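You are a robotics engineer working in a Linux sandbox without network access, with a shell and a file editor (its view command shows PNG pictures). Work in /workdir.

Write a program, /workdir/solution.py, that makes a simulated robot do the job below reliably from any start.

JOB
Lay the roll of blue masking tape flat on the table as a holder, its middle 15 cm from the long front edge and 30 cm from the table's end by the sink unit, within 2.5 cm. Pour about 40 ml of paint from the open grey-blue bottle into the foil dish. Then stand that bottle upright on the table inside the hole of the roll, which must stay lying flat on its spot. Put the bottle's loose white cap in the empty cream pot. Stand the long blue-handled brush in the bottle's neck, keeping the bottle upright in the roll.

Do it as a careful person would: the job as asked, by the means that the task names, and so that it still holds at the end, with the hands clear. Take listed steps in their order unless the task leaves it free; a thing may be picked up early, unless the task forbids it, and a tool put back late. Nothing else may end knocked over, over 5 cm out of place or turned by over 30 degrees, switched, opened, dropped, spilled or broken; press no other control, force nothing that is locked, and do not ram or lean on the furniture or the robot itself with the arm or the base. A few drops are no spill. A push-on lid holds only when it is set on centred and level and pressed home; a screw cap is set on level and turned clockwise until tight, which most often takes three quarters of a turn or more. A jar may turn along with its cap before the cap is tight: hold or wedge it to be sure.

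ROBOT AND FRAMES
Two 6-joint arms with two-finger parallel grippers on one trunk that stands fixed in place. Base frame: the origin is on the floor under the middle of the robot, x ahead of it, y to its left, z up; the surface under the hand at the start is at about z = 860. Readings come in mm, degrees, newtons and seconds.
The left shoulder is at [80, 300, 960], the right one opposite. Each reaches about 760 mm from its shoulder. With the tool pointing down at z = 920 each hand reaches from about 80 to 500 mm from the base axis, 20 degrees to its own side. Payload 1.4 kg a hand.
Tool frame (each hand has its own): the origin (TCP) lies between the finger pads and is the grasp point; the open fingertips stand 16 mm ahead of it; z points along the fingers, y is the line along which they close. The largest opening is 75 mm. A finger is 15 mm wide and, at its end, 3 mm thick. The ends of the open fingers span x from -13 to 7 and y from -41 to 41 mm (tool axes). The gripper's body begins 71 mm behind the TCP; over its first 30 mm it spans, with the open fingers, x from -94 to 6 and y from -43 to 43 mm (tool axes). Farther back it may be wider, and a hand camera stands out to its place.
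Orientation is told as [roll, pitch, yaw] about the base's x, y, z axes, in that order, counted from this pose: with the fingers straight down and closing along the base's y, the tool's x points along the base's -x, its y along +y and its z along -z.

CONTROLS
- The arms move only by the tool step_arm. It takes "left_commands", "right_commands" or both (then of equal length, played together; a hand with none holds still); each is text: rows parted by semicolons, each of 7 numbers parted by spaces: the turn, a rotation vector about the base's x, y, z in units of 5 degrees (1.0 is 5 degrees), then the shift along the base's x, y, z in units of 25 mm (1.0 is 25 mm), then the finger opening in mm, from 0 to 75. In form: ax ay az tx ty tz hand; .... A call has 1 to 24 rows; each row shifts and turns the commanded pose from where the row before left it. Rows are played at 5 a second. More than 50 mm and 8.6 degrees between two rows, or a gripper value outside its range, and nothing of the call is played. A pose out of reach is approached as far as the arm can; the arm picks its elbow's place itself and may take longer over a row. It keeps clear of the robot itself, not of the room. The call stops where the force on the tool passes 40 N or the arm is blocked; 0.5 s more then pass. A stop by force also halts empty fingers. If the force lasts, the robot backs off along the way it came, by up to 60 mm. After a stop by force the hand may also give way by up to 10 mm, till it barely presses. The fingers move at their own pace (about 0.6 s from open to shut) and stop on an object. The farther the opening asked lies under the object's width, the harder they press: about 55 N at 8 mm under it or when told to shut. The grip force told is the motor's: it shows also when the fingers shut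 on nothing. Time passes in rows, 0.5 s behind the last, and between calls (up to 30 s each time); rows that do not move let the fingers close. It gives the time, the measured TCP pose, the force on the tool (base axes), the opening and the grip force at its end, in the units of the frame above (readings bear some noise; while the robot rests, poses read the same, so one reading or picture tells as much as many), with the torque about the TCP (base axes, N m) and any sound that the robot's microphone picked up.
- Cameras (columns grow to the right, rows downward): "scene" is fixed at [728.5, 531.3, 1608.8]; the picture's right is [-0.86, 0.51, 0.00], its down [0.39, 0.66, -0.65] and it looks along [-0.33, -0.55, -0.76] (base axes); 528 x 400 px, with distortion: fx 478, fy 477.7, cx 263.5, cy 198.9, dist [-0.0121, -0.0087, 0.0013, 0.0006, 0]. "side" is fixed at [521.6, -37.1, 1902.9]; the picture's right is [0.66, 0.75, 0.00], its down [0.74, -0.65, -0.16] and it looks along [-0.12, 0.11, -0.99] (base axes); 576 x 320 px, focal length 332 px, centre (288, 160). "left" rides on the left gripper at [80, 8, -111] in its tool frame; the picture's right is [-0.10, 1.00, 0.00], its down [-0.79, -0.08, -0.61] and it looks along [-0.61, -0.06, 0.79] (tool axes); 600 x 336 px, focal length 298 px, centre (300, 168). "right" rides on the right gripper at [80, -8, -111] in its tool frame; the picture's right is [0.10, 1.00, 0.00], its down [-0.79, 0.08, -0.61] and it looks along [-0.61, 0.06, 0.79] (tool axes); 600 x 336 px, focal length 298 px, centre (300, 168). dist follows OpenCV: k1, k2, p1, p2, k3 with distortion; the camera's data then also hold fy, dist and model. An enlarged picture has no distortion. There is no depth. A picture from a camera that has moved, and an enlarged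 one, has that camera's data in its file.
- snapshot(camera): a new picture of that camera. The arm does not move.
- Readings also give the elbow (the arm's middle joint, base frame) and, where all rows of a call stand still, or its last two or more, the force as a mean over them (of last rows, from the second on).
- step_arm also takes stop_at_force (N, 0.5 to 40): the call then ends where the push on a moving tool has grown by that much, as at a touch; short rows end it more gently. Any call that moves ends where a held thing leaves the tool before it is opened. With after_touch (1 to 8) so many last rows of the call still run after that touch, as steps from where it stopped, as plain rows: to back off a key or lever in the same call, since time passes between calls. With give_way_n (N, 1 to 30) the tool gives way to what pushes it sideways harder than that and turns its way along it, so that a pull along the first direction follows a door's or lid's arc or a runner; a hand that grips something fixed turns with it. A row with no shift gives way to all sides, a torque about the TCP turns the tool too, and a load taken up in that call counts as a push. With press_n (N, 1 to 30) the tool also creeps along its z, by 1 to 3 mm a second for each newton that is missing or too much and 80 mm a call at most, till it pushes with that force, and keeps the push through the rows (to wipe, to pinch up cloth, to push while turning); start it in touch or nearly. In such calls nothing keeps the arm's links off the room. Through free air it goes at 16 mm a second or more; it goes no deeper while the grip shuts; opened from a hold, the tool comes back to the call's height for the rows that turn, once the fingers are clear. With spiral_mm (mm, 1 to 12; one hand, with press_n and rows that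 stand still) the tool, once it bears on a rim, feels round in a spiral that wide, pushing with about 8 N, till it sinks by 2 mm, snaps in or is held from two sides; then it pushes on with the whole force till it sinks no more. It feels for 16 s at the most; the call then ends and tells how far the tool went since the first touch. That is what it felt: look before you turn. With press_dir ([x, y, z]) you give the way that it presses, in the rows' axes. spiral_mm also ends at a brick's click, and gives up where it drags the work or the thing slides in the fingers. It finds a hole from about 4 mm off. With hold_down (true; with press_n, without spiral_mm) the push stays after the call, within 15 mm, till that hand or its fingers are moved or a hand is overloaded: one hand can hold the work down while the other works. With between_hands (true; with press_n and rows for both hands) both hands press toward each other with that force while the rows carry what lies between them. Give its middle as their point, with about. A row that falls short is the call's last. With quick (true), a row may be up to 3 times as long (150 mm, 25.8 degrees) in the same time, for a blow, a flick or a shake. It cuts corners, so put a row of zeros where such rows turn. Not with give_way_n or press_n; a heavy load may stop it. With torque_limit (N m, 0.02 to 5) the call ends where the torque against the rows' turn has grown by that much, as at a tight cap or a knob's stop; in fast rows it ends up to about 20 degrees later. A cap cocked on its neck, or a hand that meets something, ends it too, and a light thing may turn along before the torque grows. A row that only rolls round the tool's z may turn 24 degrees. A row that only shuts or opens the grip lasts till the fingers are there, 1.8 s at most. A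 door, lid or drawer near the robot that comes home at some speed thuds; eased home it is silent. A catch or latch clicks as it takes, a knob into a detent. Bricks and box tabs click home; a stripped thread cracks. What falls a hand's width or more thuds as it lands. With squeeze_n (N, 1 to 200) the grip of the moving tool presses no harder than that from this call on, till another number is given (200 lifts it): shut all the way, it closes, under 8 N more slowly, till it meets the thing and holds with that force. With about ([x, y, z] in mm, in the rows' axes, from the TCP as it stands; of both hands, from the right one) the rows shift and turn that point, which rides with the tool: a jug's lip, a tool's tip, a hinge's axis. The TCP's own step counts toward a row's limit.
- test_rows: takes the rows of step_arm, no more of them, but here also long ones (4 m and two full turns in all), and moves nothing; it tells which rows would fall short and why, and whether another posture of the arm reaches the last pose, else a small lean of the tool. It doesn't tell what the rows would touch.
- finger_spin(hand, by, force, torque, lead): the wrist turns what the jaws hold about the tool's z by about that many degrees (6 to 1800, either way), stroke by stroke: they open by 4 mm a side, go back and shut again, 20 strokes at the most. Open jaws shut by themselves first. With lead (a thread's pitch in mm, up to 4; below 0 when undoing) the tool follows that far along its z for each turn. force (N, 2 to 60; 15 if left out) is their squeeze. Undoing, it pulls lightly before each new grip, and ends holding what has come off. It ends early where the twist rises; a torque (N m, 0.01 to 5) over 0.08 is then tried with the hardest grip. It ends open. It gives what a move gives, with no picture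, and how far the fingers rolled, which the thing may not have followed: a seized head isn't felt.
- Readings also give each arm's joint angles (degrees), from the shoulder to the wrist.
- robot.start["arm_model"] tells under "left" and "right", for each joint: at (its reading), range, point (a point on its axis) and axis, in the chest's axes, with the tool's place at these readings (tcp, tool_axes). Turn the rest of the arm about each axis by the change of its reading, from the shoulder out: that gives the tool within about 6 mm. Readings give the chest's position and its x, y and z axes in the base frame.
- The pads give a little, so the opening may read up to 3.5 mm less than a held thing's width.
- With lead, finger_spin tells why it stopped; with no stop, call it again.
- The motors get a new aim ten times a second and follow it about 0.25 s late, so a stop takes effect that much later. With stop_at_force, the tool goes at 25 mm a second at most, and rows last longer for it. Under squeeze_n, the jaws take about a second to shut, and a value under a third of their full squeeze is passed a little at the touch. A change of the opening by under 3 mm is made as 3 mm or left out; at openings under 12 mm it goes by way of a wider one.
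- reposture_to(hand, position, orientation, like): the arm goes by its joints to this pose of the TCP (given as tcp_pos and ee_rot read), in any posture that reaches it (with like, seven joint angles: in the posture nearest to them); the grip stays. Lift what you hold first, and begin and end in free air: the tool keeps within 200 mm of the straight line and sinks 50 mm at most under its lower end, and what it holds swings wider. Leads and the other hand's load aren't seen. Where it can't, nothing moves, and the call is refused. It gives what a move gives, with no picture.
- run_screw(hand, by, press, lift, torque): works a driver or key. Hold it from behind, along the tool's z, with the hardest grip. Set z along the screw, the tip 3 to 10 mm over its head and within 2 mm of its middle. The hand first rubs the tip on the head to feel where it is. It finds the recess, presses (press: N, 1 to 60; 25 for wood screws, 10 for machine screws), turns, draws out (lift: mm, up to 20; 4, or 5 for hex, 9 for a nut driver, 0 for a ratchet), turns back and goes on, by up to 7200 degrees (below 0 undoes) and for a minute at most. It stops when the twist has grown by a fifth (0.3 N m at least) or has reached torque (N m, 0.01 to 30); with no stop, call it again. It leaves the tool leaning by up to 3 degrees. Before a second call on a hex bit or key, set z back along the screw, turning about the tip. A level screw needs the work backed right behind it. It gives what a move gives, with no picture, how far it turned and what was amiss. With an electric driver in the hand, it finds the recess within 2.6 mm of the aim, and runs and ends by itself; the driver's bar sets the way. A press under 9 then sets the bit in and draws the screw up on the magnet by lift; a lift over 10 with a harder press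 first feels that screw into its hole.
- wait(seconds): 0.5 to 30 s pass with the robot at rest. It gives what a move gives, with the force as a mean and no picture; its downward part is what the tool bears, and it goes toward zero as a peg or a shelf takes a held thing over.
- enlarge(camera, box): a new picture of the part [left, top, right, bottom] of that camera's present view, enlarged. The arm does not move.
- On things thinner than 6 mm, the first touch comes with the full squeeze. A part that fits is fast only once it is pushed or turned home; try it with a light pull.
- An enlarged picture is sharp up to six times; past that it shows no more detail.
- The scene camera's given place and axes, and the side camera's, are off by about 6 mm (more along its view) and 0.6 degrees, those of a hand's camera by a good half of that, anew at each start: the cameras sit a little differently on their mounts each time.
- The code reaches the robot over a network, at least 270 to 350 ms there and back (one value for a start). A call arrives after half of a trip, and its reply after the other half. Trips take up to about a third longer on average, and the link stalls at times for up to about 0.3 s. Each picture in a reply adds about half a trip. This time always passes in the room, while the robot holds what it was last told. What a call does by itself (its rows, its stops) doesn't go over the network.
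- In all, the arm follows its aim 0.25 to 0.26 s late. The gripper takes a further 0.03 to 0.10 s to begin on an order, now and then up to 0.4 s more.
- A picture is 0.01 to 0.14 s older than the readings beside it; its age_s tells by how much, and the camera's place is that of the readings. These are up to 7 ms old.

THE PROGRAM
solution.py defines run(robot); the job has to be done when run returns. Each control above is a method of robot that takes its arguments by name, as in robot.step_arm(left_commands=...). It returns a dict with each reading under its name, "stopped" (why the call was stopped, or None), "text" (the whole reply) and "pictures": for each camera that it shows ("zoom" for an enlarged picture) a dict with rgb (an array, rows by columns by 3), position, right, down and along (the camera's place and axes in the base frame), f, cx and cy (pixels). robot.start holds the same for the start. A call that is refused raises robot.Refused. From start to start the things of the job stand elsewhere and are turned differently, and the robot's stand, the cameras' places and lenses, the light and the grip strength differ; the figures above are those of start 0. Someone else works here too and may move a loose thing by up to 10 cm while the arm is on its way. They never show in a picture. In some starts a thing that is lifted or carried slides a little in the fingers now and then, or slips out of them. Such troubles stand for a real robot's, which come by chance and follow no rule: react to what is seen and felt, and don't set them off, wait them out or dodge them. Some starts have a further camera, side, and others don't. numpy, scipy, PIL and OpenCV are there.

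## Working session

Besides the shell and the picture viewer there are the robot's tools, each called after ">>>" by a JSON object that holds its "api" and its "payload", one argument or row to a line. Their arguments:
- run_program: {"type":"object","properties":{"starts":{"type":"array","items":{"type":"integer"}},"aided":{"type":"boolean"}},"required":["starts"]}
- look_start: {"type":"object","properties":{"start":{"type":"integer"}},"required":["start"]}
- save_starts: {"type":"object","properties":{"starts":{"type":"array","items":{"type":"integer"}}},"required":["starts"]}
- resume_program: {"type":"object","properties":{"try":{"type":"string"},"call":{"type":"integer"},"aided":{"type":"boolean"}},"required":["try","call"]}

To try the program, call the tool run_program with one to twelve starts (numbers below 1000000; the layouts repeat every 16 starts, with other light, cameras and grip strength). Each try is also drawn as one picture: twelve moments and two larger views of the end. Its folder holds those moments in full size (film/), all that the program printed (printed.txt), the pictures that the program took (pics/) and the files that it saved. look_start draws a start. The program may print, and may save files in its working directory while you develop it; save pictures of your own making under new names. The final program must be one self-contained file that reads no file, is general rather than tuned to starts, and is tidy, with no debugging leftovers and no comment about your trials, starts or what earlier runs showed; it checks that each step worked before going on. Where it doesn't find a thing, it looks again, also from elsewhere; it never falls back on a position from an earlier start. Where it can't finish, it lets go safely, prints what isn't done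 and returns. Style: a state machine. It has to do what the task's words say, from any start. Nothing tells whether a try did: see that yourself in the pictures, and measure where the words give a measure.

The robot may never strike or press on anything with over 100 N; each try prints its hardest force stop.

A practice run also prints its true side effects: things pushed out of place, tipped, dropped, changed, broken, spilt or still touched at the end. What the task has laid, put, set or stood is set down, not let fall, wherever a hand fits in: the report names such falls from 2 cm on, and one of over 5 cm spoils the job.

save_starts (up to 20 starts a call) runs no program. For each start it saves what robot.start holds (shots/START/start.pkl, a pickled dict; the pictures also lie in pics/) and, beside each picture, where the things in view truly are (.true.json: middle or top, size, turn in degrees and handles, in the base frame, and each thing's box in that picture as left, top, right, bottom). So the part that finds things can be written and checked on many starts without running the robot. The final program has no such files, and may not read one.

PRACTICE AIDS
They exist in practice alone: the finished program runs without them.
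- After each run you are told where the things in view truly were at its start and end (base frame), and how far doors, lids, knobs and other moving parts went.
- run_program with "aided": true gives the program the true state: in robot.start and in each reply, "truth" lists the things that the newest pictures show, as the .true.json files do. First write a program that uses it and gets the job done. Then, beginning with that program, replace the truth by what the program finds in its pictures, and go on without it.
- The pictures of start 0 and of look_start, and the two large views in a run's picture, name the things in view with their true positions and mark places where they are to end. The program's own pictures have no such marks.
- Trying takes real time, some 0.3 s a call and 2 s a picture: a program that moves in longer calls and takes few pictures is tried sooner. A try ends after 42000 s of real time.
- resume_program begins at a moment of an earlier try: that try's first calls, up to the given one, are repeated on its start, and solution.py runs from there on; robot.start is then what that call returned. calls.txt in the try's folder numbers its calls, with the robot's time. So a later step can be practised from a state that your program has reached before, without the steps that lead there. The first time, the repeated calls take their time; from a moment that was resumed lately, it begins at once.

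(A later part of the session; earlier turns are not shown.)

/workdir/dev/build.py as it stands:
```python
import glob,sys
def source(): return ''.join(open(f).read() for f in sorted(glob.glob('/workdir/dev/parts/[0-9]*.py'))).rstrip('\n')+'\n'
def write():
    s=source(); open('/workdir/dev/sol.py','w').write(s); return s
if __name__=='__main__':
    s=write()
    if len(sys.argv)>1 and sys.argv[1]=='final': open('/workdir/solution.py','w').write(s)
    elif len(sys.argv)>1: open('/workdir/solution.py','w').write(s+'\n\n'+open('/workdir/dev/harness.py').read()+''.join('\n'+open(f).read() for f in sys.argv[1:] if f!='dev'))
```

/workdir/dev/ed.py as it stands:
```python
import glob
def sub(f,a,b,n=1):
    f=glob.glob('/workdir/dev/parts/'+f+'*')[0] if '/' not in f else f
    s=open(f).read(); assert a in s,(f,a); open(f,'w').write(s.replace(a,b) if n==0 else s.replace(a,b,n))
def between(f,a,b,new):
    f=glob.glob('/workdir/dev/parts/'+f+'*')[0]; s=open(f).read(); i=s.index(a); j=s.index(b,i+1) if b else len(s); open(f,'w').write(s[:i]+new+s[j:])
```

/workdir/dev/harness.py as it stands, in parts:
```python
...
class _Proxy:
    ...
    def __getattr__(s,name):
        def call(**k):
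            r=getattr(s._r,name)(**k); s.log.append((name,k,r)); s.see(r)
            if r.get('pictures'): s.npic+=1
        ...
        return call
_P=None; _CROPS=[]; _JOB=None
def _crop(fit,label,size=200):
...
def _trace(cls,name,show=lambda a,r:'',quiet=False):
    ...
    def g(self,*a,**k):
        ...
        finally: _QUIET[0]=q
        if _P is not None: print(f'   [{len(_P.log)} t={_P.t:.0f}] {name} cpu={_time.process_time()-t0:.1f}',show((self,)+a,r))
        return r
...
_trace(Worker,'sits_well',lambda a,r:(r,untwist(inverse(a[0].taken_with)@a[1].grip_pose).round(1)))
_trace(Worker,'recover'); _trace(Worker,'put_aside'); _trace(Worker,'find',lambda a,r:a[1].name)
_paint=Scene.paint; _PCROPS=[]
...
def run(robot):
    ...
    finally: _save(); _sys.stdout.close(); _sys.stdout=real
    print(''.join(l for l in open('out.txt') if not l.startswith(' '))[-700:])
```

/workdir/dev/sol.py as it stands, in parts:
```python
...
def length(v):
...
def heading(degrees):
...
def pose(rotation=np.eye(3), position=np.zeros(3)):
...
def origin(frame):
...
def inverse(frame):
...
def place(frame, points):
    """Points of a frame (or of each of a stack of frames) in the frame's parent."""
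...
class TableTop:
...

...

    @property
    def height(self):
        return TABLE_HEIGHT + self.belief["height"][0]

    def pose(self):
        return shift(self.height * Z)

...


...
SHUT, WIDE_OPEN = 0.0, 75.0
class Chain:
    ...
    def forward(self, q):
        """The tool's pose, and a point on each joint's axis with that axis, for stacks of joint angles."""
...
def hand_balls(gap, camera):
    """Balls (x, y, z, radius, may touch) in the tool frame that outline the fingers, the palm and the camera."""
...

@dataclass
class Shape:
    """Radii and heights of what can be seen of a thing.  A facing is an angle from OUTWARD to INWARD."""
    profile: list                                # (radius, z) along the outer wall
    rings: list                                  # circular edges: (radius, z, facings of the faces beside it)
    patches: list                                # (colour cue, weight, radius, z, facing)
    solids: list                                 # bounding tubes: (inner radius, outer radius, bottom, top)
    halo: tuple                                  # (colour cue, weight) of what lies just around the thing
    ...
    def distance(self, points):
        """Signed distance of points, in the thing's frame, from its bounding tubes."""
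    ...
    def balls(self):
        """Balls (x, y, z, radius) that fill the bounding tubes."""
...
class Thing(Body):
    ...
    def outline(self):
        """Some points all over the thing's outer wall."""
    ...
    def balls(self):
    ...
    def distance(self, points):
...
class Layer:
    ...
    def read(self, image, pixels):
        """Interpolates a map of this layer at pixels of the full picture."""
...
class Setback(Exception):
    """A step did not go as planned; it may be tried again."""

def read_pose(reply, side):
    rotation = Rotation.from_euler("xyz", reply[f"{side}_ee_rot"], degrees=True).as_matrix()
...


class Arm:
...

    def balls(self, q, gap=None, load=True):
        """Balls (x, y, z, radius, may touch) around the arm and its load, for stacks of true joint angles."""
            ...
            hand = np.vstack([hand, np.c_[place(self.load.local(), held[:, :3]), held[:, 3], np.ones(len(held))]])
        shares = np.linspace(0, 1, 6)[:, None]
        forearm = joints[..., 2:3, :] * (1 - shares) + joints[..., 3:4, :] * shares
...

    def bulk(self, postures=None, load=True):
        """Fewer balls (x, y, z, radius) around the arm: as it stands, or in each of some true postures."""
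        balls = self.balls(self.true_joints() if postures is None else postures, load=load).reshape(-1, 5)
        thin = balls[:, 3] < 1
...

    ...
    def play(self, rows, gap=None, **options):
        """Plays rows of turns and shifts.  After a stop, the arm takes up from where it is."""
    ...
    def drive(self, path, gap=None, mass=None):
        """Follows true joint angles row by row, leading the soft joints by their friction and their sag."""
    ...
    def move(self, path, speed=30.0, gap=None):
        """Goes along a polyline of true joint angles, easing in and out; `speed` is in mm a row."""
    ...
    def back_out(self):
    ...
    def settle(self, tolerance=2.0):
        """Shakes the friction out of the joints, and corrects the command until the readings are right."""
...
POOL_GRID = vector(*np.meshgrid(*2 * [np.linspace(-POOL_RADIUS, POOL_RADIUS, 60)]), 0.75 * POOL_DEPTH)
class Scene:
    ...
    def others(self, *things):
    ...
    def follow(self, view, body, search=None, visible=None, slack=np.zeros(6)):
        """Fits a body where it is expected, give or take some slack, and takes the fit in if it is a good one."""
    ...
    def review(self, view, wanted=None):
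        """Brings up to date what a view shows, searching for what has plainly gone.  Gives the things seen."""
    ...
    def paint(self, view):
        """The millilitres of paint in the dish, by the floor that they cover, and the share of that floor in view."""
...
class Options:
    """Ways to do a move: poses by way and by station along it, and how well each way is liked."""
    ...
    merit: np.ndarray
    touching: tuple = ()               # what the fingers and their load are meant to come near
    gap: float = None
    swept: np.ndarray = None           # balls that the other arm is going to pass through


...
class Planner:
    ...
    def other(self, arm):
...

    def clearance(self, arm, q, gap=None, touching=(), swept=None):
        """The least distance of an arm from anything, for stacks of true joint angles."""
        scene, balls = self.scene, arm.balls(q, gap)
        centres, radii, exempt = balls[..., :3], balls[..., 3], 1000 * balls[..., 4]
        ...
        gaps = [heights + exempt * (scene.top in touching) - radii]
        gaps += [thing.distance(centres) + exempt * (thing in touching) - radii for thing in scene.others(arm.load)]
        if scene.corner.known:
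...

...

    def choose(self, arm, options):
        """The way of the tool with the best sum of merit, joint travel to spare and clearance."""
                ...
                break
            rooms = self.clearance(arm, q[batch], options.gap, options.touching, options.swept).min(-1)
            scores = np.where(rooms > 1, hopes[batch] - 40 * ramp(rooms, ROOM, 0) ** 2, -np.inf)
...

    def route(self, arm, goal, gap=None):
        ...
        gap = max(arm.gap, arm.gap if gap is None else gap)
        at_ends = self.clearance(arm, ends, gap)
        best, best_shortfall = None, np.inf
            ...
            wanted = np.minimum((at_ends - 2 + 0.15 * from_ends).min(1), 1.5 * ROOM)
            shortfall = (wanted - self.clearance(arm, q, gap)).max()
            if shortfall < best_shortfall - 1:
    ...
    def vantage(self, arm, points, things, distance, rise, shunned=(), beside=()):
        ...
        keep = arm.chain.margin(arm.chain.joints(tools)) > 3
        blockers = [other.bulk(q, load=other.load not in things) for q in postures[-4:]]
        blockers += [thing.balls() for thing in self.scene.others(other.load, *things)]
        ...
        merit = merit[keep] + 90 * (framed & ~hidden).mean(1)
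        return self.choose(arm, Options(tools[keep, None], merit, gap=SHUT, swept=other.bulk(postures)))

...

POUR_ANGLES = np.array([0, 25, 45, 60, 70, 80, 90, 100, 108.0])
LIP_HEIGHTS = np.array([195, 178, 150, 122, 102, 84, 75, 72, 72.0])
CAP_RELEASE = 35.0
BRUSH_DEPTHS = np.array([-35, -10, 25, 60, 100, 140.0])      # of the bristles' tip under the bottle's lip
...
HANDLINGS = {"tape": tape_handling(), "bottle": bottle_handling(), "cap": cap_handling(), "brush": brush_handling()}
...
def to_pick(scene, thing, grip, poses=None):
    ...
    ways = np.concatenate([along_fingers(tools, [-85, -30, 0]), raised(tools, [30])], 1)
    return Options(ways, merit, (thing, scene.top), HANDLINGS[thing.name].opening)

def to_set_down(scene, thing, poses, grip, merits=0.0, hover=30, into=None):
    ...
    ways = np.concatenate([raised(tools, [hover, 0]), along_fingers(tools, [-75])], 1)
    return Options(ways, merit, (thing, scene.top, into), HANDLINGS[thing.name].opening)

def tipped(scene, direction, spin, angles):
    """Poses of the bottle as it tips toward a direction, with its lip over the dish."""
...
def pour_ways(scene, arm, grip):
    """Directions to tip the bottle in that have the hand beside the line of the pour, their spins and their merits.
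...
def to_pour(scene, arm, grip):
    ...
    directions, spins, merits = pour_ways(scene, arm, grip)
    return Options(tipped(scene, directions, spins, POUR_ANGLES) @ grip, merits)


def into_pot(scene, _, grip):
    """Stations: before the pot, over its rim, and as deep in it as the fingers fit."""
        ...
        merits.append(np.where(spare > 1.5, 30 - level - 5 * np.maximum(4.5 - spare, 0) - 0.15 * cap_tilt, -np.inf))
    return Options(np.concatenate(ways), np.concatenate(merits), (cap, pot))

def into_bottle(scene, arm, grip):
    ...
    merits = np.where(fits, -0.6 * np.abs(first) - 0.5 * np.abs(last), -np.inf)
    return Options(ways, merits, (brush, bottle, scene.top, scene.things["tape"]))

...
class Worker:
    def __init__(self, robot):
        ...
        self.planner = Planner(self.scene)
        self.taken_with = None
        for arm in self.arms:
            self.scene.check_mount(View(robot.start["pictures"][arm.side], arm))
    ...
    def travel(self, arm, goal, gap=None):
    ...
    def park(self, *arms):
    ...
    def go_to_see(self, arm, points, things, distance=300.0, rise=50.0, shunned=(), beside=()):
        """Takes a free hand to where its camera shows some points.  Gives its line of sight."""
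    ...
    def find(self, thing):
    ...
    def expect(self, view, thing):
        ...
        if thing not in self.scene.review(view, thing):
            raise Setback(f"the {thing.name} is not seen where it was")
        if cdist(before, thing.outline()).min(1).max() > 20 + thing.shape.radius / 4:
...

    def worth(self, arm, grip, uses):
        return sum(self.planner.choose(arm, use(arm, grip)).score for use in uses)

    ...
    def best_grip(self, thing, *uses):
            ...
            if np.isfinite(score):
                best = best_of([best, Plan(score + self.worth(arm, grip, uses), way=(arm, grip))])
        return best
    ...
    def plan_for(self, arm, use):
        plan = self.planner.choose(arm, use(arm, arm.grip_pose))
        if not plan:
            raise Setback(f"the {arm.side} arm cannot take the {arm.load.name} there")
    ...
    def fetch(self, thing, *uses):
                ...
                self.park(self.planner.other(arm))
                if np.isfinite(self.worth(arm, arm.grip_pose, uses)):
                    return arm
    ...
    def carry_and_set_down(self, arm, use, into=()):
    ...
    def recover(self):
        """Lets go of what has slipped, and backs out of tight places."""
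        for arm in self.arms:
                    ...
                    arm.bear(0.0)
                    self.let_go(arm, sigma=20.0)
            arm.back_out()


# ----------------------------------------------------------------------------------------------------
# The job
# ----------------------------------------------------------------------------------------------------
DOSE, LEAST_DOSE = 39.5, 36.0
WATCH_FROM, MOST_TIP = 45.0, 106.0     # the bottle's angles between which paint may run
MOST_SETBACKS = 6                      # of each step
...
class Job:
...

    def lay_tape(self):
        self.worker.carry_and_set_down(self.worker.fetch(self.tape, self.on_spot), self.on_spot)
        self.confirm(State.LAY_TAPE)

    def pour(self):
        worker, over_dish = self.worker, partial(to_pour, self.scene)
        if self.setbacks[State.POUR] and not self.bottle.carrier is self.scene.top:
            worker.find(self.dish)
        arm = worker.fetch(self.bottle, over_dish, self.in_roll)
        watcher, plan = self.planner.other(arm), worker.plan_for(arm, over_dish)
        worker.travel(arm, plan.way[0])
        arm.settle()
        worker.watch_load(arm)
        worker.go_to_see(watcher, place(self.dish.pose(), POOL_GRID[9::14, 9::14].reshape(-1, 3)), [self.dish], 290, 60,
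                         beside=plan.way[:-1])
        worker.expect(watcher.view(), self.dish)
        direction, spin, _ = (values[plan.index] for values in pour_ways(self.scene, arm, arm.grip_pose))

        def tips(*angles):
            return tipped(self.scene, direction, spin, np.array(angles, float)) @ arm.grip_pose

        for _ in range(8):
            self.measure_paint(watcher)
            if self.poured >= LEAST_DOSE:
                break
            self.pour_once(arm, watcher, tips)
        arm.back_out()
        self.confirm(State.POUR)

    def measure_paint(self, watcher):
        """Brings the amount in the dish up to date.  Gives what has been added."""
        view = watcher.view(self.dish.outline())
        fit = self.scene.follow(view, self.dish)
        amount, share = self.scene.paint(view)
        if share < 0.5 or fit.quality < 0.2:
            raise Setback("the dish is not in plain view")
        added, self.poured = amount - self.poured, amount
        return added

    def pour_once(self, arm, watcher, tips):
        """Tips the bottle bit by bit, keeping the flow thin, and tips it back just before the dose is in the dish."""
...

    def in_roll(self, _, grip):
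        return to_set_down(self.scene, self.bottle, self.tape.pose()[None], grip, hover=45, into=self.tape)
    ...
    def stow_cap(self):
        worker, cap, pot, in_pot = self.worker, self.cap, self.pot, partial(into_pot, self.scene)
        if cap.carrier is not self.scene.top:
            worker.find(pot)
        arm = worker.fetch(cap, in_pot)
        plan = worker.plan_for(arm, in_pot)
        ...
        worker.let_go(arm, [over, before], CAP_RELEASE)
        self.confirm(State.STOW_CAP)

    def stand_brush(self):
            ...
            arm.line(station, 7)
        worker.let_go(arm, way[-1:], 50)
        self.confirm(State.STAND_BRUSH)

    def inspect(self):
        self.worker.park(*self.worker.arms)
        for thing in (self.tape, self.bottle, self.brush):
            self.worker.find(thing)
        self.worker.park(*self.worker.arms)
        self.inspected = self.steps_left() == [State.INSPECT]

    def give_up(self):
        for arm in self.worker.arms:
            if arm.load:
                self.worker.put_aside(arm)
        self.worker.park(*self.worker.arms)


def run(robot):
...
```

```bash
cd /workdir/dev; python - <<'E'
from ed import *
between('55','    def balls(self, q','        shares = np.linspace(0, 1, 6)','''    def balls(self, q, gap=None, held=None):
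        """Balls (x, y, z, radius, may touch) around the arm and a `held` thing, for stacks of true joint angles."""
        tool, joints, _ = self.chain.forward(q)
        hand = hand_balls(self.gap if gap is None else gap, origin(self.camera.offset))
        if held:
            load = held.thing.shape.balls()
            hand = np.vstack([hand, np.c_[place(inverse(held.grip), load[:, :3]), load[:, 3], np.ones(len(load))]])
''')
sub('55','postures, load=load).reshape','postures, held=load and self.held).reshape')
sub('55','''    @property
    def holds(self):''','''    @property
    def held(self):
        return self.load and Hold(self.load, self.grip_pose)

    @property
    def holds(self):''')
sub('55','''def read_pose(''','''@dataclass
class Hold:
    thing: Thing
    grip: np.ndarray      # the tool's pose in the thing's frame


def read_pose(''')
sub('65','def clearance(self, arm, q, gap=None, touching=(), swept=None):','def clearance(self, arm, q, gap, held, touching=(), swept=None):')
sub('65','arm.balls(q, gap)','arm.balls(q, gap, held)')
sub('65','for thing in scene.others(arm.load)]','\n                 for thing in scene.others(held and held.thing)]')
sub('65','- radii \n','- radii\n')
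sub('65','def choose(self, arm, options):','def choose(self, arm, options, held=None):')
sub('65','self.clearance(arm, q[batch], options.gap, options.touching, options.swept)','self.clearance(arm, q[batch], options.gap, held, options.touching, options.swept)')
sub('65','self.clearance(arm, ends, gap)','self.clearance(arm, ends, gap, arm.held)')
sub('65','self.clearance(arm, q, gap))','self.clearance(arm, q, gap, arm.held))')
sub('65','''    touching: tuple = ()               # what the fingers and their load are meant to come near
    gap: float = None
''','''    gap: float
    touching: tuple = ()               # what the fingers and their load are meant to come near
''')
sub('65','merit, gap=SHUT, swept','merit, SHUT, swept')
sub('65','for q in postures[-4:]]','for q in postures[min(len(beside), 1):]]')
sub('70','Options(ways, merit, (thing, scene.top), HANDLINGS[thing.name].opening)','Options(ways, merit, HANDLINGS[thing.name].opening, (thing, scene.top))')
sub('70','Options(ways, merit, (thing, scene.top, into), HANDLINGS[thing.name].opening)','Options(ways, merit, HANDLINGS[thing.name].opening, (scene.top, into))')
sub('70','@ grip, merits)\n\n\ndef into_pot','@ grip, merits, HANDLINGS["bottle"].width)\n\n\ndef into_pot')
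sub('70','np.concatenate(merits), (cap, pot))','np.concatenate(merits), CAP_RELEASE, (pot,))')
sub('70','Options(ways, merits, (brush, bottle, scene.top, scene.things["tape"]))','Options(ways, merits, BRUSH_RELEASE, (bottle, scene.top, scene.things["tape"]))')
sub('70','CAP_RELEASE = 35.0','CAP_RELEASE, BRUSH_RELEASE = 35.0, 50.0                      # the openings that these are let go with')
sub('70','''POUR_ANGLES = np.array([0, 25, 45, 60, 70, 80, 90, 100, 108.0])
LIP_HEIGHTS = np.array([195, 178, 150, 122, 102, 84, 75, 72, 72.0])''','''POUR_ANGLES = np.array([0, 25, 45, 60, 70, 80, 90, 100.0])
LIP_HEIGHTS = np.array([195, 178, 150, 122, 102, 84, 75, 72.0])''')
sub('75','''    def worth(self, arm, grip, uses):
        return sum(self.planner.choose(arm, use(arm, grip)).score for use in uses)''','''    def worth(self, arm, held, uses):
        return sum(self.planner.choose(arm, use(arm, held.grip), held).score for use in uses)''')
sub('75','self.worth(arm, grip, uses)','self.worth(arm, Hold(thing, grip), uses)',0)
sub('75','self.worth(arm, arm.grip_pose,','self.worth(arm, arm.held,',0)
sub('75','use(arm, arm.grip_pose))\n        if not plan','use(arm, arm.grip_pose), arm.held)\n        if not plan')
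sub('75','        self.taken_with = None\n','        self.taken_with = self.missed = None\n')
sub('75','''            raise Setback(f"the {thing.name} is not seen where it was")''','''            self.missed = thing
            raise Setback(f"the {thing.name} is not seen where it was")''')
sub('75','''"""Lets go of what has slipped, and backs out of tight places."""''','''"""Lets go of what has slipped, backs out of tight places and finds what was not where it was expected."""''')
sub('75','''                    self.let_go(arm, sigma=20.0)
            arm.back_out()
''','''                    self.let_go(arm, sigma=20.0)
            arm.back_out()
        missed, self.missed = self.missed, None
        if missed:
            self.find(missed)
''')
between('90','    def lay_tape','    def in_roll','''    def lay_tape(self):
        """Lays the roll on its spot, after clearing the roll and the spot of what is in the way."""
        worker = self.worker
        for thing in (self.bottle, self.cap, self.brush):
            if thing.carrier is self.scene.top:
                if thing.distance(self.spot) < 65 or thing.distance(self.tape.middle) < 30:
                    worker.put_aside(worker.fetch(thing))
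        worker.carry_and_set_down(worker.fetch(self.tape, self.on_spot), self.on_spot)
        self.confirm(State.LAY_TAPE)

    def pour(self):
        """Pours, in one go or in several, while the other hand's camera measures the paint in the dish."""
        worker, over_dish = self.worker, partial(to_pour, self.scene)
        arm = worker.fetch(self.bottle, over_dish, self.in_roll)
        watcher, plan = self.planner.other(arm), worker.plan_for(arm, over_dish)
        worker.travel(arm, plan.way[0])
        arm.settle()
        worker.watch_load(arm, [self.dish])
        direction, spin, _ = (values[plan.index] for values in pour_ways(self.scene, arm, arm.grip_pose))

        def tips(angles):
            return tipped(self.scene, direction, spin, np.array(angles, float)) @ arm.grip_pose

        floor = place(self.dish.pose(), POOL_GRID[9::14, 9::14].reshape(-1, 3))
        worker.go_to_see(watcher, floor, [self.dish], 290, 60, beside=tips(POUR_ANGLES[2:]))
        arm.way_out = list(tips(POUR_ANGLES[:3]))
        arm.move(arm.chain.joints(tips(POUR_ANGLES[:3])), 15)
        worker.expect(watcher.view(), self.dish)
        for _ in range(8):
            self.measure_paint(watcher)
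            if self.poured >= LEAST_DOSE:
                break
            self.pour_once(arm, watcher, tips)
        arm.back_out()
        self.confirm(State.POUR)

    def measure_paint(self, watcher):
        """Brings the amount in the dish up to date.  Gives what has been added."""
        view = watcher.view(self.dish.outline())
        fit = self.scene.follow(view, self.dish)
        amount, share = self.scene.paint(view)
        if share < 0.5 or fit.quality < 0.2:
            raise Setback("the dish is not in plain view")
        added, self.poured = amount - self.poured, amount
        return added

    def pour_once(self, arm, watcher, tips):
        """Tips the bottle bit by bit, keeping the flow thin, and tips it back just before the dose is in the dish."""
        angle, before = self.runs_from, self.poured
        arm.move(arm.chain.joints(tips(np.linspace(DRY_TIP, angle, 5))), 15)
        while angle < MOST_TIP:
            flow = self.measure_paint(watcher)
            if self.poured + 1.3 * max(flow, 0) + 1 >= DOSE:
                break
            if self.poured < 1:
                angle += np.interp(angle, [DRY_TIP, 68], [5, 1.5])
            else:
                angle += np.interp(flow, [0, 2, 4, 7], [1, 0.6, 0, -1])
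            arm.drive(arm.chain.joints(tips([angle, angle])))
            self.runs_from = angle - 4
        arm.move(arm.chain.joints(tips(np.linspace(angle, DRY_TIP, 5))), 25)
        arm.play(np.zeros((8, 6)))

''')
sub('90','angle, before = self.runs_from, self.poured','angle = self.runs_from')
sub('90','WATCH_FROM, MOST_TIP = 45.0, 106.0     #','DRY_TIP, MOST_TIP = 45.0, 104.0        #')
sub('90','WATCH_FROM','DRY_TIP',0)
sub('90','''        if cap.carrier is not self.scene.top:
            worker.find(pot)
''','')
sub('90','''        self.confirm(State.STOW_CAP)
''','''        inside = place(pot.pose(), 12 * heading(np.arange(0, 360, 90)) + cap.shape.height * Z)
        worker.go_to_see(arm, inside, [pot, cap], 220, 85)
        view = arm.view(pot.outline())
        self.scene.follow(view, pot)
        self.scene.follow(view, cap, visible=view.shows)
        self.confirm(State.STOW_CAP)
''')
sub('90','way[-1:], 50)','way[-1:], BRUSH_RELEASE)')
between('90','    def inspect','    def give_up','''    def inspect(self):
        """Looks at the roll, the bottle and the brush once more, with the hands out of the way."""
        worker, things = self.worker, [self.tape, self.bottle, self.brush]
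        arm = min(worker.arms, key=lambda arm: length(self.spot - arm.chain.root))
        worker.park(self.planner.other(arm))
        worker.go_to_see(arm, np.vstack([thing.outline() for thing in things]), things, 330, 35)
        seen = self.scene.review(arm.view())
        for thing in things:
            if thing not in seen:
                worker.find(thing)
        worker.park(*worker.arms)
        self.inspected = self.steps_left() == [State.INSPECT]

''')
s=open('harness.py').read()
s=s.replace("print(f'   [{len(_P.log)} t={_P.t:.0f}] {name} cpu","print(f'   [{len(_P.log)} t={_P.t:.0f} w={_time.time()-_T0:.0f}] {name} cpu").replace("_P=None; _CROPS","_T0=_time.time(); _P=None; _CROPS")
s=s.replace("r=getattr(s._r,name)(**k); s.log","w=_time.time(); r=getattr(s._r,name)(**k); r['wall']=_time.time()-w; s.log")
s=s.replace("_trace(Worker,'recover');","_trace(Worker,'recover');")
s=s.replace("print(''.join(l for l in open('out.txt') if not l.startswith(' '))[-700:])","print(''.join(l[:110].rstrip()+'\\n' for l in open('out.txt') if not l.startswith(' '))[-700:]+(f'ml={_JOB.poured:.1f}' if _JOB else ''))")
open('harness.py','w').write(s)
E
python t_plan.py 0 1 3 5 6 8; python build.py dev
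```

```text
0 tape   -2.5 l 0s | bottle   -0.8 r 1s | cap   -9.1 r 3s | brush   -inf - [ease -2.0 move   -8.6 r] 1s
1 tape   -8.2 l 0s | bottle   -0.7 r 0s | cap  -19.1 r 3s | brush   -inf - [ease -6.2 move  -22.3 r] 1s
3 tape   -5.1 l 0s | bottle   -0.6 r 0s | cap  -13.4 r 2s | brush   -inf - [ease -4.5 move  -16.1 r] 1s
5 tape   -5.0 l 0s | bottle   -0.2 l 0s | cap   -7.8 r 3s | brush   -8.5 r 0s
6 tape   -5.4 l 0s | bottle   -0.5 r 0s | cap  -11.4 r 3s | brush  -20.8 r 0s
8 tape   -8.1 l 0s | bottle   -0.7 r 0s | cap  -17.8 r 3s | brush  -32.7 r [ease -6.2 move  -21.3 r] 1s
```

>>> {"api": "run_program", "payload": {
  "starts": [160,161,162,164,166,168],
  "aided": true
}}

```text
start 160: the program ran to its end; ended at 862 s after 359 calls; force stops 0; side effects: none; picture: runs/018_start160/film.png
truly, at the start (base frame, mm): masking tape middle [429.0, 254.0, 872.0], turned -107.0 degrees; steel table top [830.0, -250.0, 860.0], turned -180.0 degrees; paint bottle middle [463.0, -26.0, 933.0], turned -78.0 degrees; foil dish middle [529.0, -161.0, 872.0], turned -64.0 degrees; paint bottle cap middle [450.0, 50.0, 868.0], turned -180.0 degrees; mixing pot middle [601.0, -13.0, 890.0], turned 173.0 degrees; art brush middle [497.0, -334.0, 865.0], turned 30.0 degrees; paint blue top [463.0, -26.0, 864.0], turned -78.0 degrees; glue stick middle [690.0, -270.0, 904.0], turned -90.0 degrees; glue stick cap middle [690.0, -270.0, 943.0], turned -90.0 degrees; rubber stamp middle [690.0, -370.0, 899.0], turned -102.0 degrees; blunt pencil middle [721.0, -208.0, 864.0], turned -82.0 degrees; blunt pencil middle [708.0, -172.0, 864.0], turned -91.0 degrees; blunt pencil middle [728.0, -141.0, 864.0], turned -97.0 degrees; wooden plaque middle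 [710.0, -490.0, 864.0], turned -180.0 degrees; blank card middle [712.0, -55.0, 860.0], turned -173.0 degrees
truly, at the end (base frame, mm): masking tape middle [519.0, 147.0, 872.0], turned -106.0 degrees; steel table top [830.0, -250.0, 860.0], turned -180.0 degrees; paint bottle middle [520.0, 147.0, 933.0], turned -82.0 degrees; foil dish middle [529.0, -161.0, 872.0], turned -64.0 degrees; paint bottle cap middle [609.0, -8.0, 872.0], turned -170.0 degrees; mixing pot middle [606.0, -12.0, 890.0], turned 171.0 degrees; art brush middle [516.0, 144.0, 976.0], turned 16.0 degrees; paint blue top [520.0, 147.0, 864.0], turned -82.0 degrees; glue stick cap middle [690.0, -270.0, 943.0], turned -90.0 degrees; glue stick middle [690.0, -270.0, 904.0], turned -90.0 degrees; rubber stamp middle [690.0, -370.0, 899.0], turned -102.0 degrees
truly, parts that move: turntable plate turns from 0 (shut) to 360 (open) degrees: 0 at the start, 0 to 0 on the way, 0 at the end; ink pad lid turns from 0 (shut) to 115 (open) degrees: -0 at the start, -0 to -0 on the way, -0 at the end
solution.py:723: RuntimeWarning: Mean of empty slice.
  self.share = self.edge_shown.mean()
  ret = ret.dtype.type(ret / rcount)
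Setback while trying to lay the tape roll on its spot: the tape has been moved
Setback while trying to pour the paint into the dish: stopped in row 7 (left hand): the held thing left the to
Setback while trying to put the cap in the pot: the cap does not get into the pot
Setback while trying to put the cap in the pot: the left arm does not reach
The job is done.
ml=41.4

start 161: the program ran to its end; ended at 133 s after 61 calls; force stops 0; side effects: none; picture: runs/018_start161/film.png
truly, at the start (base frame, mm): masking tape middle [613.0, 251.0, 872.0], turned 76.0 degrees; steel table top [930.0, -300.0, 860.0], turned -180.0 degrees; paint bottle middle [510.0, -187.0, 933.0], turned 20.0 degrees; foil dish middle [624.0, -187.0, 872.0], turned -82.0 degrees; paint bottle cap middle [550.0, 0.0, 868.0], turned -180.0 degrees; mixing pot middle [690.0, -57.0, 890.0], turned 59.0 degrees; art brush middle [645.0, -351.0, 865.0], turned 160.0 degrees; paint blue top [510.0, -187.0, 864.0], turned 20.0 degrees; glue stick middle [790.0, -320.0, 904.0], turned -90.0 degrees; glue stick cap middle [790.0, -320.0, 943.0], turned -90.0 degrees; flower painting middle [805.0, 320.0, 860.0], turned -169.0 degrees; rubber stamp middle [790.0, -420.0, 899.0], turned -102.0 degrees; blunt pencil middle [808.0, -222.0, 864.0], turned -91.0 degrees; blunt pencil middle [821.0, -258.0, 864.0], turned -82.0 degrees; sun painting middle [820.0, 205.0, 860.0], turned 172.0 degrees; blunt pencil middle [828.0, -191.0, 864.0], turned -97.0 degrees
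truly, at the end (base frame, mm): masking tape middle [613.0, 251.0, 872.0], turned 76.0 degrees; steel table top [930.0, -300.0, 860.0], turned -180.0 degrees; paint bottle middle [510.0, -187.0, 933.0], turned 20.0 degrees; foil dish middle [624.0, -187.0, 872.0], turned -82.0 degrees; paint bottle cap middle [550.0, 0.0, 868.0], turned -180.0 degrees; mixing pot middle [690.0, -57.0, 890.0], turned 59.0 degrees; art brush middle [645.0, -351.0, 865.0], turned 160.0 degrees; paint blue top [510.0, -187.0, 864.0], turned 20.0 degrees; flower painting middle [805.0, 320.0, 860.0], turned -169.0 degrees; sun painting middle [820.0, 205.0, 860.0], turned 172.0 degrees; blank card middle [805.0, 89.0, 860.0], turned -176.0 degrees
solution.py:723: RuntimeWarning: Mean of empty slice.
  self.share = self.edge_shown.mean()
  ret = ret.dtype.type(ret / rcount)
can; nothing moved
Setback while trying to put everything down: row 1 steps farther than a row can; nothing moved
Setback while trying to put everything down: row 1 steps farther than a row can; nothing moved
Setback while trying to put everything down: row 1 steps farther than a row can; nothing moved
Setback while trying to put everything down: row 1 steps farther than a row can; nothing moved
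Setback while trying to put everything down: row 1 steps farther than a row can; nothing moved
Setback while trying to put everything down: row 1 steps farther than a row can; nothing moved
Not done: lay the tape roll on its spot; pour the paint into the dish; stand the bottle in the roll; put the c
ml=0.0

start 162: the program ran to its end; ended at 663 s after 289 calls; force stops 0; side effects: none; picture: runs/018_start162/film.png
truly, at the start (base frame, mm): masking tape middle [521.0, 187.0, 872.0], turned 94.0 degrees; paint bottle middle [479.0, -113.0, 933.0], turned 8.0 degrees; foil dish middle [550.0, -253.0, 872.0], turned 72.0 degrees; paint bottle cap middle [500.0, -50.0, 868.0], turned -180.0 degrees; mixing pot middle [595.0, -106.0, 890.0], turned -159.0 degrees; art brush middle [526.0, -474.0, 865.0], turned 19.0 degrees; paint blue top [479.0, -113.0, 864.0], turned 8.0 degrees; glue stick middle [740.0, -370.0, 904.0], turned -90.0 degrees; glue stick cap middle [740.0, -370.0, 943.0], turned -90.0 degrees; blunt pencil middle [758.0, -272.0, 864.0], turned -91.0 degrees; flower painting middle [755.0, 270.0, 860.0], turned -169.0 degrees; blunt pencil middle [771.0, -308.0, 864.0], turned -82.0 degrees; blunt pencil middle [778.0, -241.0, 864.0], turned -97.0 degrees; rubber stamp middle [740.0, -470.0, 899.0], turned -102.0 degrees; blank card middle [762.0, -155.0, 860.0], turned -173.0 degrees; sun painting middle [770.0, 155.0, 860.0], turned 172.0 degrees
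truly, at the end (base frame, mm): masking tape middle [573.0, 53.0, 872.0], turned 77.0 degrees; steel table top [880.0, -350.0, 860.0], turned -180.0 degrees; paint bottle middle [576.0, 52.0, 933.0], turned 20.0 degrees; foil dish middle [550.0, -253.0, 872.0], turned 72.0 degrees; paint bottle cap middle [604.0, -103.0, 872.0], turned 167.0 degrees; mixing pot middle [595.0, -106.0, 890.0], turned -159.0 degrees; art brush middle [572.0, 50.0, 976.0], turned 12.0 degrees; paint blue top [576.0, 52.0, 864.0], turned 20.0 degrees
truly, parts that move: turntable plate turns from 0 (shut) to 360 (open) degrees: 0 at the start, 0 to 0 on the way, 0 at the end; ink pad lid turns from 0 (shut) to 115 (open) degrees: -0 at the start, -0 to -0 on the way, -0 at the end
The job is done.
ml=36.1

start 164: the program ran to its end; ended at 739 s after 316 calls; force stops 0; side effects: none; picture: runs/018_start164/film.png
truly, at the start (base frame, mm): masking tape middle [560.0, 224.0, 872.0], turned -5.0 degrees; steel table top [880.0, -350.0, 860.0], turned -180.0 degrees; paint bottle middle [482.0, -129.0, 933.0], turned 1.0 degrees; foil dish middle [526.0, -253.0, 872.0], turned -172.0 degrees; paint bottle cap middle [500.0, -50.0, 868.0], turned -180.0 degrees; mixing pot middle [645.0, -119.0, 890.0], turned 158.0 degrees; art brush middle [486.0, -450.0, 865.0], turned -53.0 degrees; paint blue top [482.0, -129.0, 864.0], turned 1.0 degrees; glue stick middle [740.0, -370.0, 904.0], turned -90.0 degrees; glue stick cap middle [740.0, -370.0, 943.0], turned -90.0 degrees; blunt pencil middle [758.0, -272.0, 864.0], turned -91.0 degrees; flower painting middle [755.0, 270.0, 860.0], turned -169.0 degrees; blunt pencil middle [771.0, -308.0, 864.0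], turned -82.0 degrees; rubber stamp middle [740.0, -470.0, 899.0], turned -102.0 degrees; blunt pencil middle [778.0, -241.0, 864.0], turned -97.0 degrees; blank card middle [762.0, -155.0, 860.0], turned -173.0 degrees
truly, at the end (base frame, mm): masking tape middle [572.0, 47.0, 872.0], turned -27.0 degrees; steel table top [880.0, -350.0, 860.0], turned -180.0 degrees; paint bottle middle [575.0, 47.0, 933.0], turned 4.0 degrees; foil dish middle [526.0, -253.0, 872.0], turned -172.0 degrees; paint bottle cap middle [653.0, -119.0, 872.0], turned 115.0 degrees; mixing pot middle [646.0, -119.0, 890.0], turned 158.0 degrees; art brush middle [577.0, 44.0, 976.0], turned 149.0 degrees; paint blue top [575.0, 47.0, 864.0], turned 4.0 degrees
truly, parts that move: turntable plate turns from 0 (shut) to 360 (open) degrees: 0 at the start, 0 to 0 on the way, 0 at the end
Setback while trying to put the cap in the pot: stopped in row 15 (right hand): the held thing left the tool;
The job is done.
ml=39.6

start 166: the program ran to its end; ended at 1700 s after 916 calls; force stops 0; side effects: none; picture: runs/018_start166/film.png
truly, at the start (base frame, mm): masking tape middle [584.0, 164.0, 872.0], turned 163.0 degrees; steel table top [880.0, -350.0, 860.0], turned -180.0 degrees; paint bottle middle [516.0, -145.0, 933.0], turned 18.0 degrees; foil dish middle [588.0, -272.0, 872.0], turned -89.0 degrees; paint bottle cap middle [500.0, -50.0, 868.0], turned -180.0 degrees; mixing pot middle [637.0, -80.0, 890.0], turned 12.0 degrees; art brush middle [557.0, -448.0, 865.0], turned 126.0 degrees; paint blue top [516.0, -145.0, 864.0], turned 18.0 degrees; glue stick middle [740.0, -370.0, 904.0], turned -90.0 degrees; glue stick cap middle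 [740.0, -370.0, 943.0], turned -90.0 degrees; blunt pencil middle [758.0, -272.0, 864.0], turned -91.0 degrees; flower painting middle [755.0, 270.0, 860.0], turned -169.0 degrees; blunt pencil middle [771.0, -308.0, 864.0], turned -82.0 degrees; blunt pencil middle [778.0, -241.0, 864.0], turned -97.0 degrees; rubber stamp middle [740.0, -470.0, 899.0], turned -102.0 degrees; blank card middle [762.0, -155.0, 860.0], turned -173.0 degrees
truly, at the end (base frame, mm): masking tape middle [573.0, 50.0, 872.0], turned 152.0 degrees; steel table top [880.0, -350.0, 860.0], turned -180.0 degrees; paint bottle middle [477.0, -308.0, 933.0], turned -2.0 degrees; foil dish middle [588.0, -272.0, 872.0], turned -89.0 degrees; paint bottle cap middle [500.0, -50.0, 868.0], turned -180.0 degrees; mixing pot middle [637.0, -80.0, 890.0], turned 12.0 degrees; art brush middle [557.0, -448.0, 865.0], turned 126.0 degrees; paint blue top [477.0, -308.0, 864.0], turned -2.0 degrees
truly, parts that move: turntable plate turns from 0 (shut) to 360 (open) degrees: 0 at the start, 0 to 0 on the way, 0 at the end; ink pad lid turns from 0 (shut) to 115 (open) degrees: -0 at the start, -0 to -0 on the way, -0 at the end
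Setback while trying to pour the paint into the dish: it did not work
Setback while trying to pour the paint into the dish: it did not work
Setback while trying to pour the paint into the dish: it did not work
Setback while trying to pour the paint into the dish: it did not work
Setback while trying to pour the paint into the dish: it did not work
Setback while trying to pour the paint into the dish: it did not work
Not done: pour the paint into the dish; stand the bottle in the roll; put the cap in the pot; stand the brush
ml=26.9

start 168: the program ran to its end; ended at 496 s after 191 calls; force stops 0; side effects: none; picture: runs/018_start168/film.png
truly, at the start (base frame, mm): masking tape middle [599.0, 186.0, 872.0], turned -102.0 degrees; steel table top [930.0, -300.0, 860.0], turned -180.0 degrees; paint bottle middle [573.0, -81.0, 933.0], turned 56.0 degrees; foil dish middle [643.0, -218.0, 872.0], turned 97.0 degrees; paint bottle cap middle [550.0, 0.0, 868.0], turned -180.0 degrees; mixing pot middle [687.0, -90.0, 890.0], turned 87.0 degrees; art brush middle [586.0, -359.0, 865.0], turned 152.0 degrees; paint blue top [573.0, -81.0, 864.0], turned 56.0 degrees; glue stick middle [790.0, -320.0, 904.0], turned -90.0 degrees; glue stick cap middle [790.0, -320.0, 943.0], turned -90.0 degrees; flower painting middle [805.0, 320.0, 860.0], turned -169.0 degrees; rubber stamp middle [790.0, -420.0, 899.0], turned -102.0 degrees; blunt pencil middle [808.0, -222.0, 864.0], turned -91.0 degrees; blunt pencil middle [821.0, -258.0, 864.0], turned -82.0 degrees; sun painting middle [820.0, 205.0, 860.0], turned 172.0 degrees; blunt pencil middle [828.0, -191.0, 864.0], turned -97.0 degrees
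truly, at the end (base frame, mm): masking tape middle [625.0, 101.0, 872.0], turned -121.0 degrees; steel table top [930.0, -300.0, 860.0], turned -180.0 degrees; paint bottle middle [563.0, -86.0, 933.0], turned 52.0 degrees; foil dish middle [643.0, -218.0, 872.0], turned 97.0 degrees; paint bottle cap middle [550.0, 0.0, 868.0], turned -180.0 degrees; mixing pot middle [687.0, -90.0, 890.0], turned 87.0 degrees; art brush middle [586.0, -359.0, 865.0], turned 152.0 degrees; paint blue top [563.0, -86.0, 864.0], turned 52.0 degrees
truly, parts that move: turntable plate turns from 0 (shut) to 360 (open) degrees: 0 at the start, 0 to 0 on the way, 0 at the end
solution.py:723: RuntimeWarning: Mean of empty slice.
  self.share = self.edge_shown.mean()
  ret = ret.dtype.type(ret / rcount)
ying to pour the paint into the dish: stopped in row 7 (right hand): the held thing left the t
Setback while trying to pour the paint into the dish: the bottle does not get down to the table
Setback while trying to pour the paint into the dish: the bottle does not get down to the table
Setback while trying to pour the paint into the dish: stopped in row 1 (right hand): the held thing left the t
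Setback while trying to pour the paint into the dish: the bottle does not get down to the table
Setback while trying to pour the paint into the dish: the bottle does not get down to the table
Not done: pour the paint into the dish; stand the bottle in the roll; put the cap in the pot; stand the brush
ml=0.0
```

```bash
cd /workdir
for s in 160 161 162 164 166 168; do echo == $s; grep "=====" runs/018_start$s/out.txt | cut -c1-50 | tr '\n' ' '; tail -3 runs/018_start$s/out.txt | grep -o "w=[0-9]*" | tail -1; done
python - <<'E'
import pickle,numpy as np
L=pickle.load(open('/workdir/runs/018_start162/log.pkl','rb'))['log']
t=0;rows=[]
for i,(n,k,r) in enumerate(L):
    dt=r['t']-t if 't' in r else 0; t=r.get('t',t); rows.append((n=='step_arm',dt,r['wall'],t))
a=np.array(rows,float)
for j in range(0,len(a),30):
    b=a[j:j+30]; m=b[:,0]>0; print(j,round(b[0,3]),'move wall/sim',round(b[m,2].sum()/b[m,1].sum(),2),'pic wall',round(b[~m,2].mean(),1),(~m).sum())
E
```

```text
== 160
   [24 t=61 w=88] survey cpu=14.9 ================    [62 t=154 w=184] lay_tape cpu=1.4 =============    [174 t=372 w=976] pour cpu=5.1 ================    [197 t=435 w=1102] stand_bottle cpu=0.9 =======    [278 t=641 w=1375] stow_cap cpu=6.7 ===========    [353 t=839 w=1653] stand_brush cpu=3.2 ========    [359 t=862 w=1672] inspect cpu=0.3 ============ w=1672
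== 161
   [40 t=108 w=120] survey cpu=20.1 ============== w=140
== 162
   [24 t=61 w=86] survey cpu=15.2 ================    [52 t=135 w=160] lay_tape cpu=1.4 =============    [157 t=308 w=1310] pour cpu=5.6 ===============    [178 t=366 w=1425] stand_bottle cpu=0.9 =======    [211 t=450 w=1520] stow_cap cpu=6.4 ===========    [284 t=641 w=1770] stand_brush cpu=3.0 ========    [289 t=663 w=1790] inspect cpu=0.3 ============ w=1790
== 164
   [24 t=60 w=85] survey cpu=15.3 ================    [56 t=146 w=171] lay_tape cpu=1.2 =============    [146 t=292 w=1154] pour cpu=5.0 ===============    [171 t=361 w=1266] stand_bottle cpu=0.8 =======    [230 t=509 w=1443] stow_cap cpu=5.2 ===========    [311 t=718 w=1715] stand_brush cpu=2.9 ========    [316 t=738 w=1734] inspect cpu=0.3 ============ w=1734
== 166
   [24 t=59 w=79] survey cpu=15.0 ================    [52 t=132 w=153] lay_tape cpu=1.4 ============= w=11583
== 168
   [24 t=60 w=86] survey cpu=14.5 ================    [56 t=145 w=175] lay_tape cpu=1.3 ============= w=705
0 4 move wall/sim 0.54 pic wall 1.6 11
30 90 move wall/sim 0.93 pic wall 0.7 7
60 156 move wall/sim 2.22 pic wall 2.1 9
90 227 move wall/sim 3.81 pic wall 3.8 15
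120 256 move wall/sim 13.07 pic wall 5.6 14
150 291 move wall/sim 3.9 pic wall 2.8 6
180 380 move wall/sim 1.02 pic wall 0.8 7
210 450 move wall/sim 1.08 pic wall 0.8 7
240 523 move wall/sim 1.14 pic wall 0.8 6
270 610 move wall/sim 1.39 pic wall 0.9 4
```

```bash
cd /workdir; sed -n '1,40p' runs/018_start161/out.txt | cut -c1-200; python dev/calls.py 018_start161 24 34 'masking tape' | cut -c1-160
```

```text
      fit p0 l fingers ok  q=0.73 c=0.73 o=0.73 sh=1.00 m=3.7 d=137 [397.2 301.9 885.2] 
      fit p0 r fingers ok  q=0.57 c=0.57 o=0.57 sh=1.00 m=3.8 d=137 [ 396.1 -299.8  884.3] 
   [2 t=6 w=4] travel cpu=0.0 ('left', 'at [ 300.  300. 1070.] tilt 15 az 0', [0.0, -8.0, 90.0, 83.0, 90.0, -0.0])
   [4 t=11 w=9] travel cpu=0.0 ('right', 'at [ 300. -300. 1070.] tilt 15 az 0', [0.0, -8.0, 90.0, 82.0, 90.0, 0.0])
   [5 t=14 w=11] travel cpu=0.0 ('left', 'at [ 306.  128. 1070.] tilt 18 az -35', [-35.0, 3.0, 81.0, 79.0, 90.0, 0.0])
   [7 t=19 w=15] travel cpu=0.0 ('left', 'at [ 435.  -15. 1090.] tilt 33 az -40', [-34.0, 29.0, 49.0, 69.0, 93.0, -65.0])
   [10 t=28 w=21] travel cpu=0.0 ('left', 'at [ 540.  300. 1090.] tilt 28 az 0', [-6.0, 31.0, 45.0, 76.0, 87.0, 75.0])
   [12 t=33 w=25] travel cpu=0.0 ('left', 'at [ 339.  324. 1070.] tilt 16 az 5', [5.0, 0.0, 83.0, 81.0, 90.0, -0.0])
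   [14 t=36 w=27] travel cpu=0.0 ('left', 'at [ 300.  300. 1070.] tilt 15 az 0', [-0.0, -8.0, 90.0, 83.0, 90.0, -0.0])
   [15 t=38 w=28] travel cpu=0.0 ('right', 'at [ 306. -128. 1070.] tilt 18 az 35', [35.0, 3.0, 81.0, 78.0, 90.0, 0.0])
   [17 t=43 w=32] travel cpu=0.0 ('right', 'at [ 435.   15. 1090.] tilt 33 az 40', [34.0, 29.0, 49.0, 69.0, 87.0, 65.0])
   [20 t=52 w=39] travel cpu=0.0 ('right', 'at [ 540. -300. 1090.] tilt 28 az 0', [6.0, 31.0, 45.0, 77.0, 93.0, -75.0])
   [22 t=58 w=43] travel cpu=0.0 ('right', 'at [ 339. -324. 1070.] tilt 16 az -5', [-5.0, -0.0, 84.0, 81.0, 90.0, 0.0])
   [24 t=60 w=45] travel cpu=0.0 ('right', 'at [ 300. -300. 1070.] tilt 15 az 0', [-0.0, -7.0, 89.0, 83.0, 90.0, 0.0])
   [24 t=60 w=75] survey cpu=13.0 {'tape': [613.0, 247.0, 873.0], 'bottle': [513.0, -188.0, 933.0], 'dish': [626.0, -188.0, 872.0], 'cap': [551.0, -1.0, 869.0], 'pot': [688.0, -57.0, 890.0]}
   [24 t=60 w=76] find_corner cpu=0.5 [471. 393. 861.]
   [25 t=75 w=86] travel cpu=0.0 ('left', 'at [ 417.  170. 1100.] tilt 5 az -20', [-5.0, 2.0, 75.0, 87.0, 89.0, -0.0])
   [27 t=79 w=89] travel cpu=0.0 ('left', 'at [ 270.  -64. 1080.] tilt 20 az -60', [-57.0, -0.0, 88.0, 76.0, 88.0, -42.0])
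   [30 t=87 w=96] travel cpu=0.0 ('left', 'at [ 406.  500. 1090.] tilt 20 az 30', [44.0, 23.0, 57.0, 80.0, 88.0, 39.0])
   [32 t=90 w=99] travel cpu=0.0 ('left', 'at [ 300.  300. 1070.] tilt 15 az 0', [31.0, -17.0, 102.0, 81.0, 92.0, 16.0])
   [33 t=92 w=100] travel cpu=0.0 ('right', 'at [ 417. -170. 1100.] tilt 5 az 20', [6.0, 3.0, 73.0, 87.0, 89.0, 1.0])
   [35 t=96 w=104] travel cpu=0.0 ('right', 'at [ 270.   64. 1080.] tilt 20 az 60', [57.0, 2.0, 86.0, 78.0, 91.0, 41.0])
   [38 t=104 w=111] travel cpu=0.0 ('right', 'at [ 406. -500. 1090.] tilt 20 az -30', [-44.0, 21.0, 61.0, 77.0, 90.0, -38.0])
   [40 t=108 w=114] travel cpu=0.0 ('right', 'at [ 300. -300. 1070.] tilt 15 az 0', [-28.0, -16.0, 103.0, 80.0, 88.0, -13.0])
   [40 t=108 w=120] survey cpu=6.2 {'tape': [611.0, 248.0, 873.0], 'bottle': [513.0, -187.0, 934.0], 'dish': [626.0, -186.0, 873.0], 'cap': [550.0, -0.0, 870.0], 'pot': [689.0, -56.0, 891.0], 'brush':
   [40 t=108 w=120] survey cpu=20.1 =======================
   [41 t=116 w=125] travel cpu=0.0 ('left', 'at [ 300.  300. 1070.] tilt 15 az 0', [30.0, -16.0, 103.0, 81.0, 92.0, 15.0])
   [42 t=117 w=127] travel cpu=0.0 ('right', 'at [ 300. -300. 1070.] tilt 15 az 0', [-29.0, -16.0, 103.0, 81.0, 88.0, -13.0])
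      fit p15 l tape    ok  q=0.89 c=0.91 o=0.87 sh=1.00 m=3.5 d=564 [611.2 248.2 873.4] ('err', array([-1.8, -2.8,  1.4]))
      fit p15 l cap     BAD q=0.21 c=0.16 o=0.40 sh=0.44 m=1.3 d=626 [550.   -0.6 869.7] ('err', array([ 0. , -0.6,  1.7]))
      fit p15 l pot     ok  q=0.45 c=0.51 o=0.51 sh=0.52 m=3.8 d=749 [688.7 -56.3 890.9] ('err', array([-1.3,  0.7,  0.9]))
      fit p16 r bottle  ok  q=0.69 c=0.77 o=0.61 sh=1.00 m=1.0 d=474 [ 513.2 -187.   933.8] ('err', array([ 3.2, -0. ,  0.8]))
      fit p16 r dish    BAD q=0.27 c=0.65 o=0.12 sh=0.59 m=4.8 d=593 [ 625.9 -186.6  872.8] ('err', array([1.9, 0.4, 0.8]))
      fit p16 r pot     ok  q=0.60 c=0.80 o=0.55 sh=0.53 m=1.5 d=691 [689.  -55.9 890.7] ('err', array([-1. ,  1.1,  0.7]))
      fit p16 r brush   ok  q=0.55 c=0.89 o=0.41 sh=0.55 m=1.3 d=582 [ 647.  -348.2  865.3] ('err', array([2. , 2.8, 0.3]))
   [44 t=117 w=128] best_grip cpu=0.1 ('tape', -8.2, ('left', 'at [  0. -46.  18.] tilt 45 az 0'))
   [45 t=122 w=131] travel cpu=0.0 ('left', 'at [544. 214. 939.] tilt 45 az -10', [5.0, 8.0, 120.0, 12.0, 95.0, -2.0])
      fit p17 l fingers ok  q=0.64 c=0.64 o=0.64 sh=1.00 m=3.4 d=139 [470.9 315.  912.9] 
      fit p17 l tape    ok  q=0.62 c=0.51 o=0.75 sh=0.78 m=5.7 d=293 [612.6 248.5 871.8] ('err', array([-0.4, -2.5, -0.2]))
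      fit p17 l pot     BAD q=0.12 c=0.03 o=0.55 sh=0.59 m=4.4 d=519 [689.7 -55.9 889.5] ('err', array([-0.3,  1.1, -0.5]))
24 step_arm right 59.7 4 [300.3, -300.1, 1070.8] [0.1, -14.6, -0.1] [1.5, -0.5, 1.9] 0.0 41.0 ([613.0, 251.0, 872.0], 0) []
25 step_arm left 74.7 10 [337.1, 278.5, 1095.6] [0.5, -16.1, -4.7] [-4.4, 2.3, -4.6] 0.0 37.8 ([613.0, 251.0, 872.0], 0) []
26 snapshot left None 1 None None None None None ([613.0, 251.0, 872.0], 0) []
27 step_arm left 78.8 14 [198.5, 38.5, 1051.0] [-9.2, -12.6, -14.4] [-0.1, 0.5, 1.6] 0.0 38.4 ([613.0, 251.0, 872.0], 0) []
28 snapshot left None 1 None None None None None ([613.0, 251.0, 872.0], 0) []
29 step_arm left 83.1 15 [374.4, 300.7, 1059.9] [2.2, -17.5, -5.0] [-3.0, -0.8, -3.3] 0.0 37.4 ([613.0, 251.0, 872.0], 0) []
30 step_arm left 86.9 15 [329.6, 604.7, 1068.0] [14.4, -14.7, 3.4] [-2.8, -2.9, -3.5] 0.0 38.0 ([613.0, 251.0, 872.0], 0) []
31 snapshot left None 1 None None None None None ([613.0, 251.0, 872.0], 0) []
32 step_arm left 90.5 11 [225.6, 406.3, 1046.8] [1.6, -12.9, 14.5] [0.0, 1.7, 1.8] 0.0 38.2 ([613.0, 251.0, 872.0], 0) []
33 step_arm right 92.1 10 [341.9, -270.0, 1095.7] [0.7, -16.1, 5.0] [-2.7, -1.7, -3.3] 0.0 40.8 ([613.0, 251.0, 872.0], 0) []
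34 snapshot right None 1 None None None None None ([613.0, 251.0, 872.0], 0) []
```

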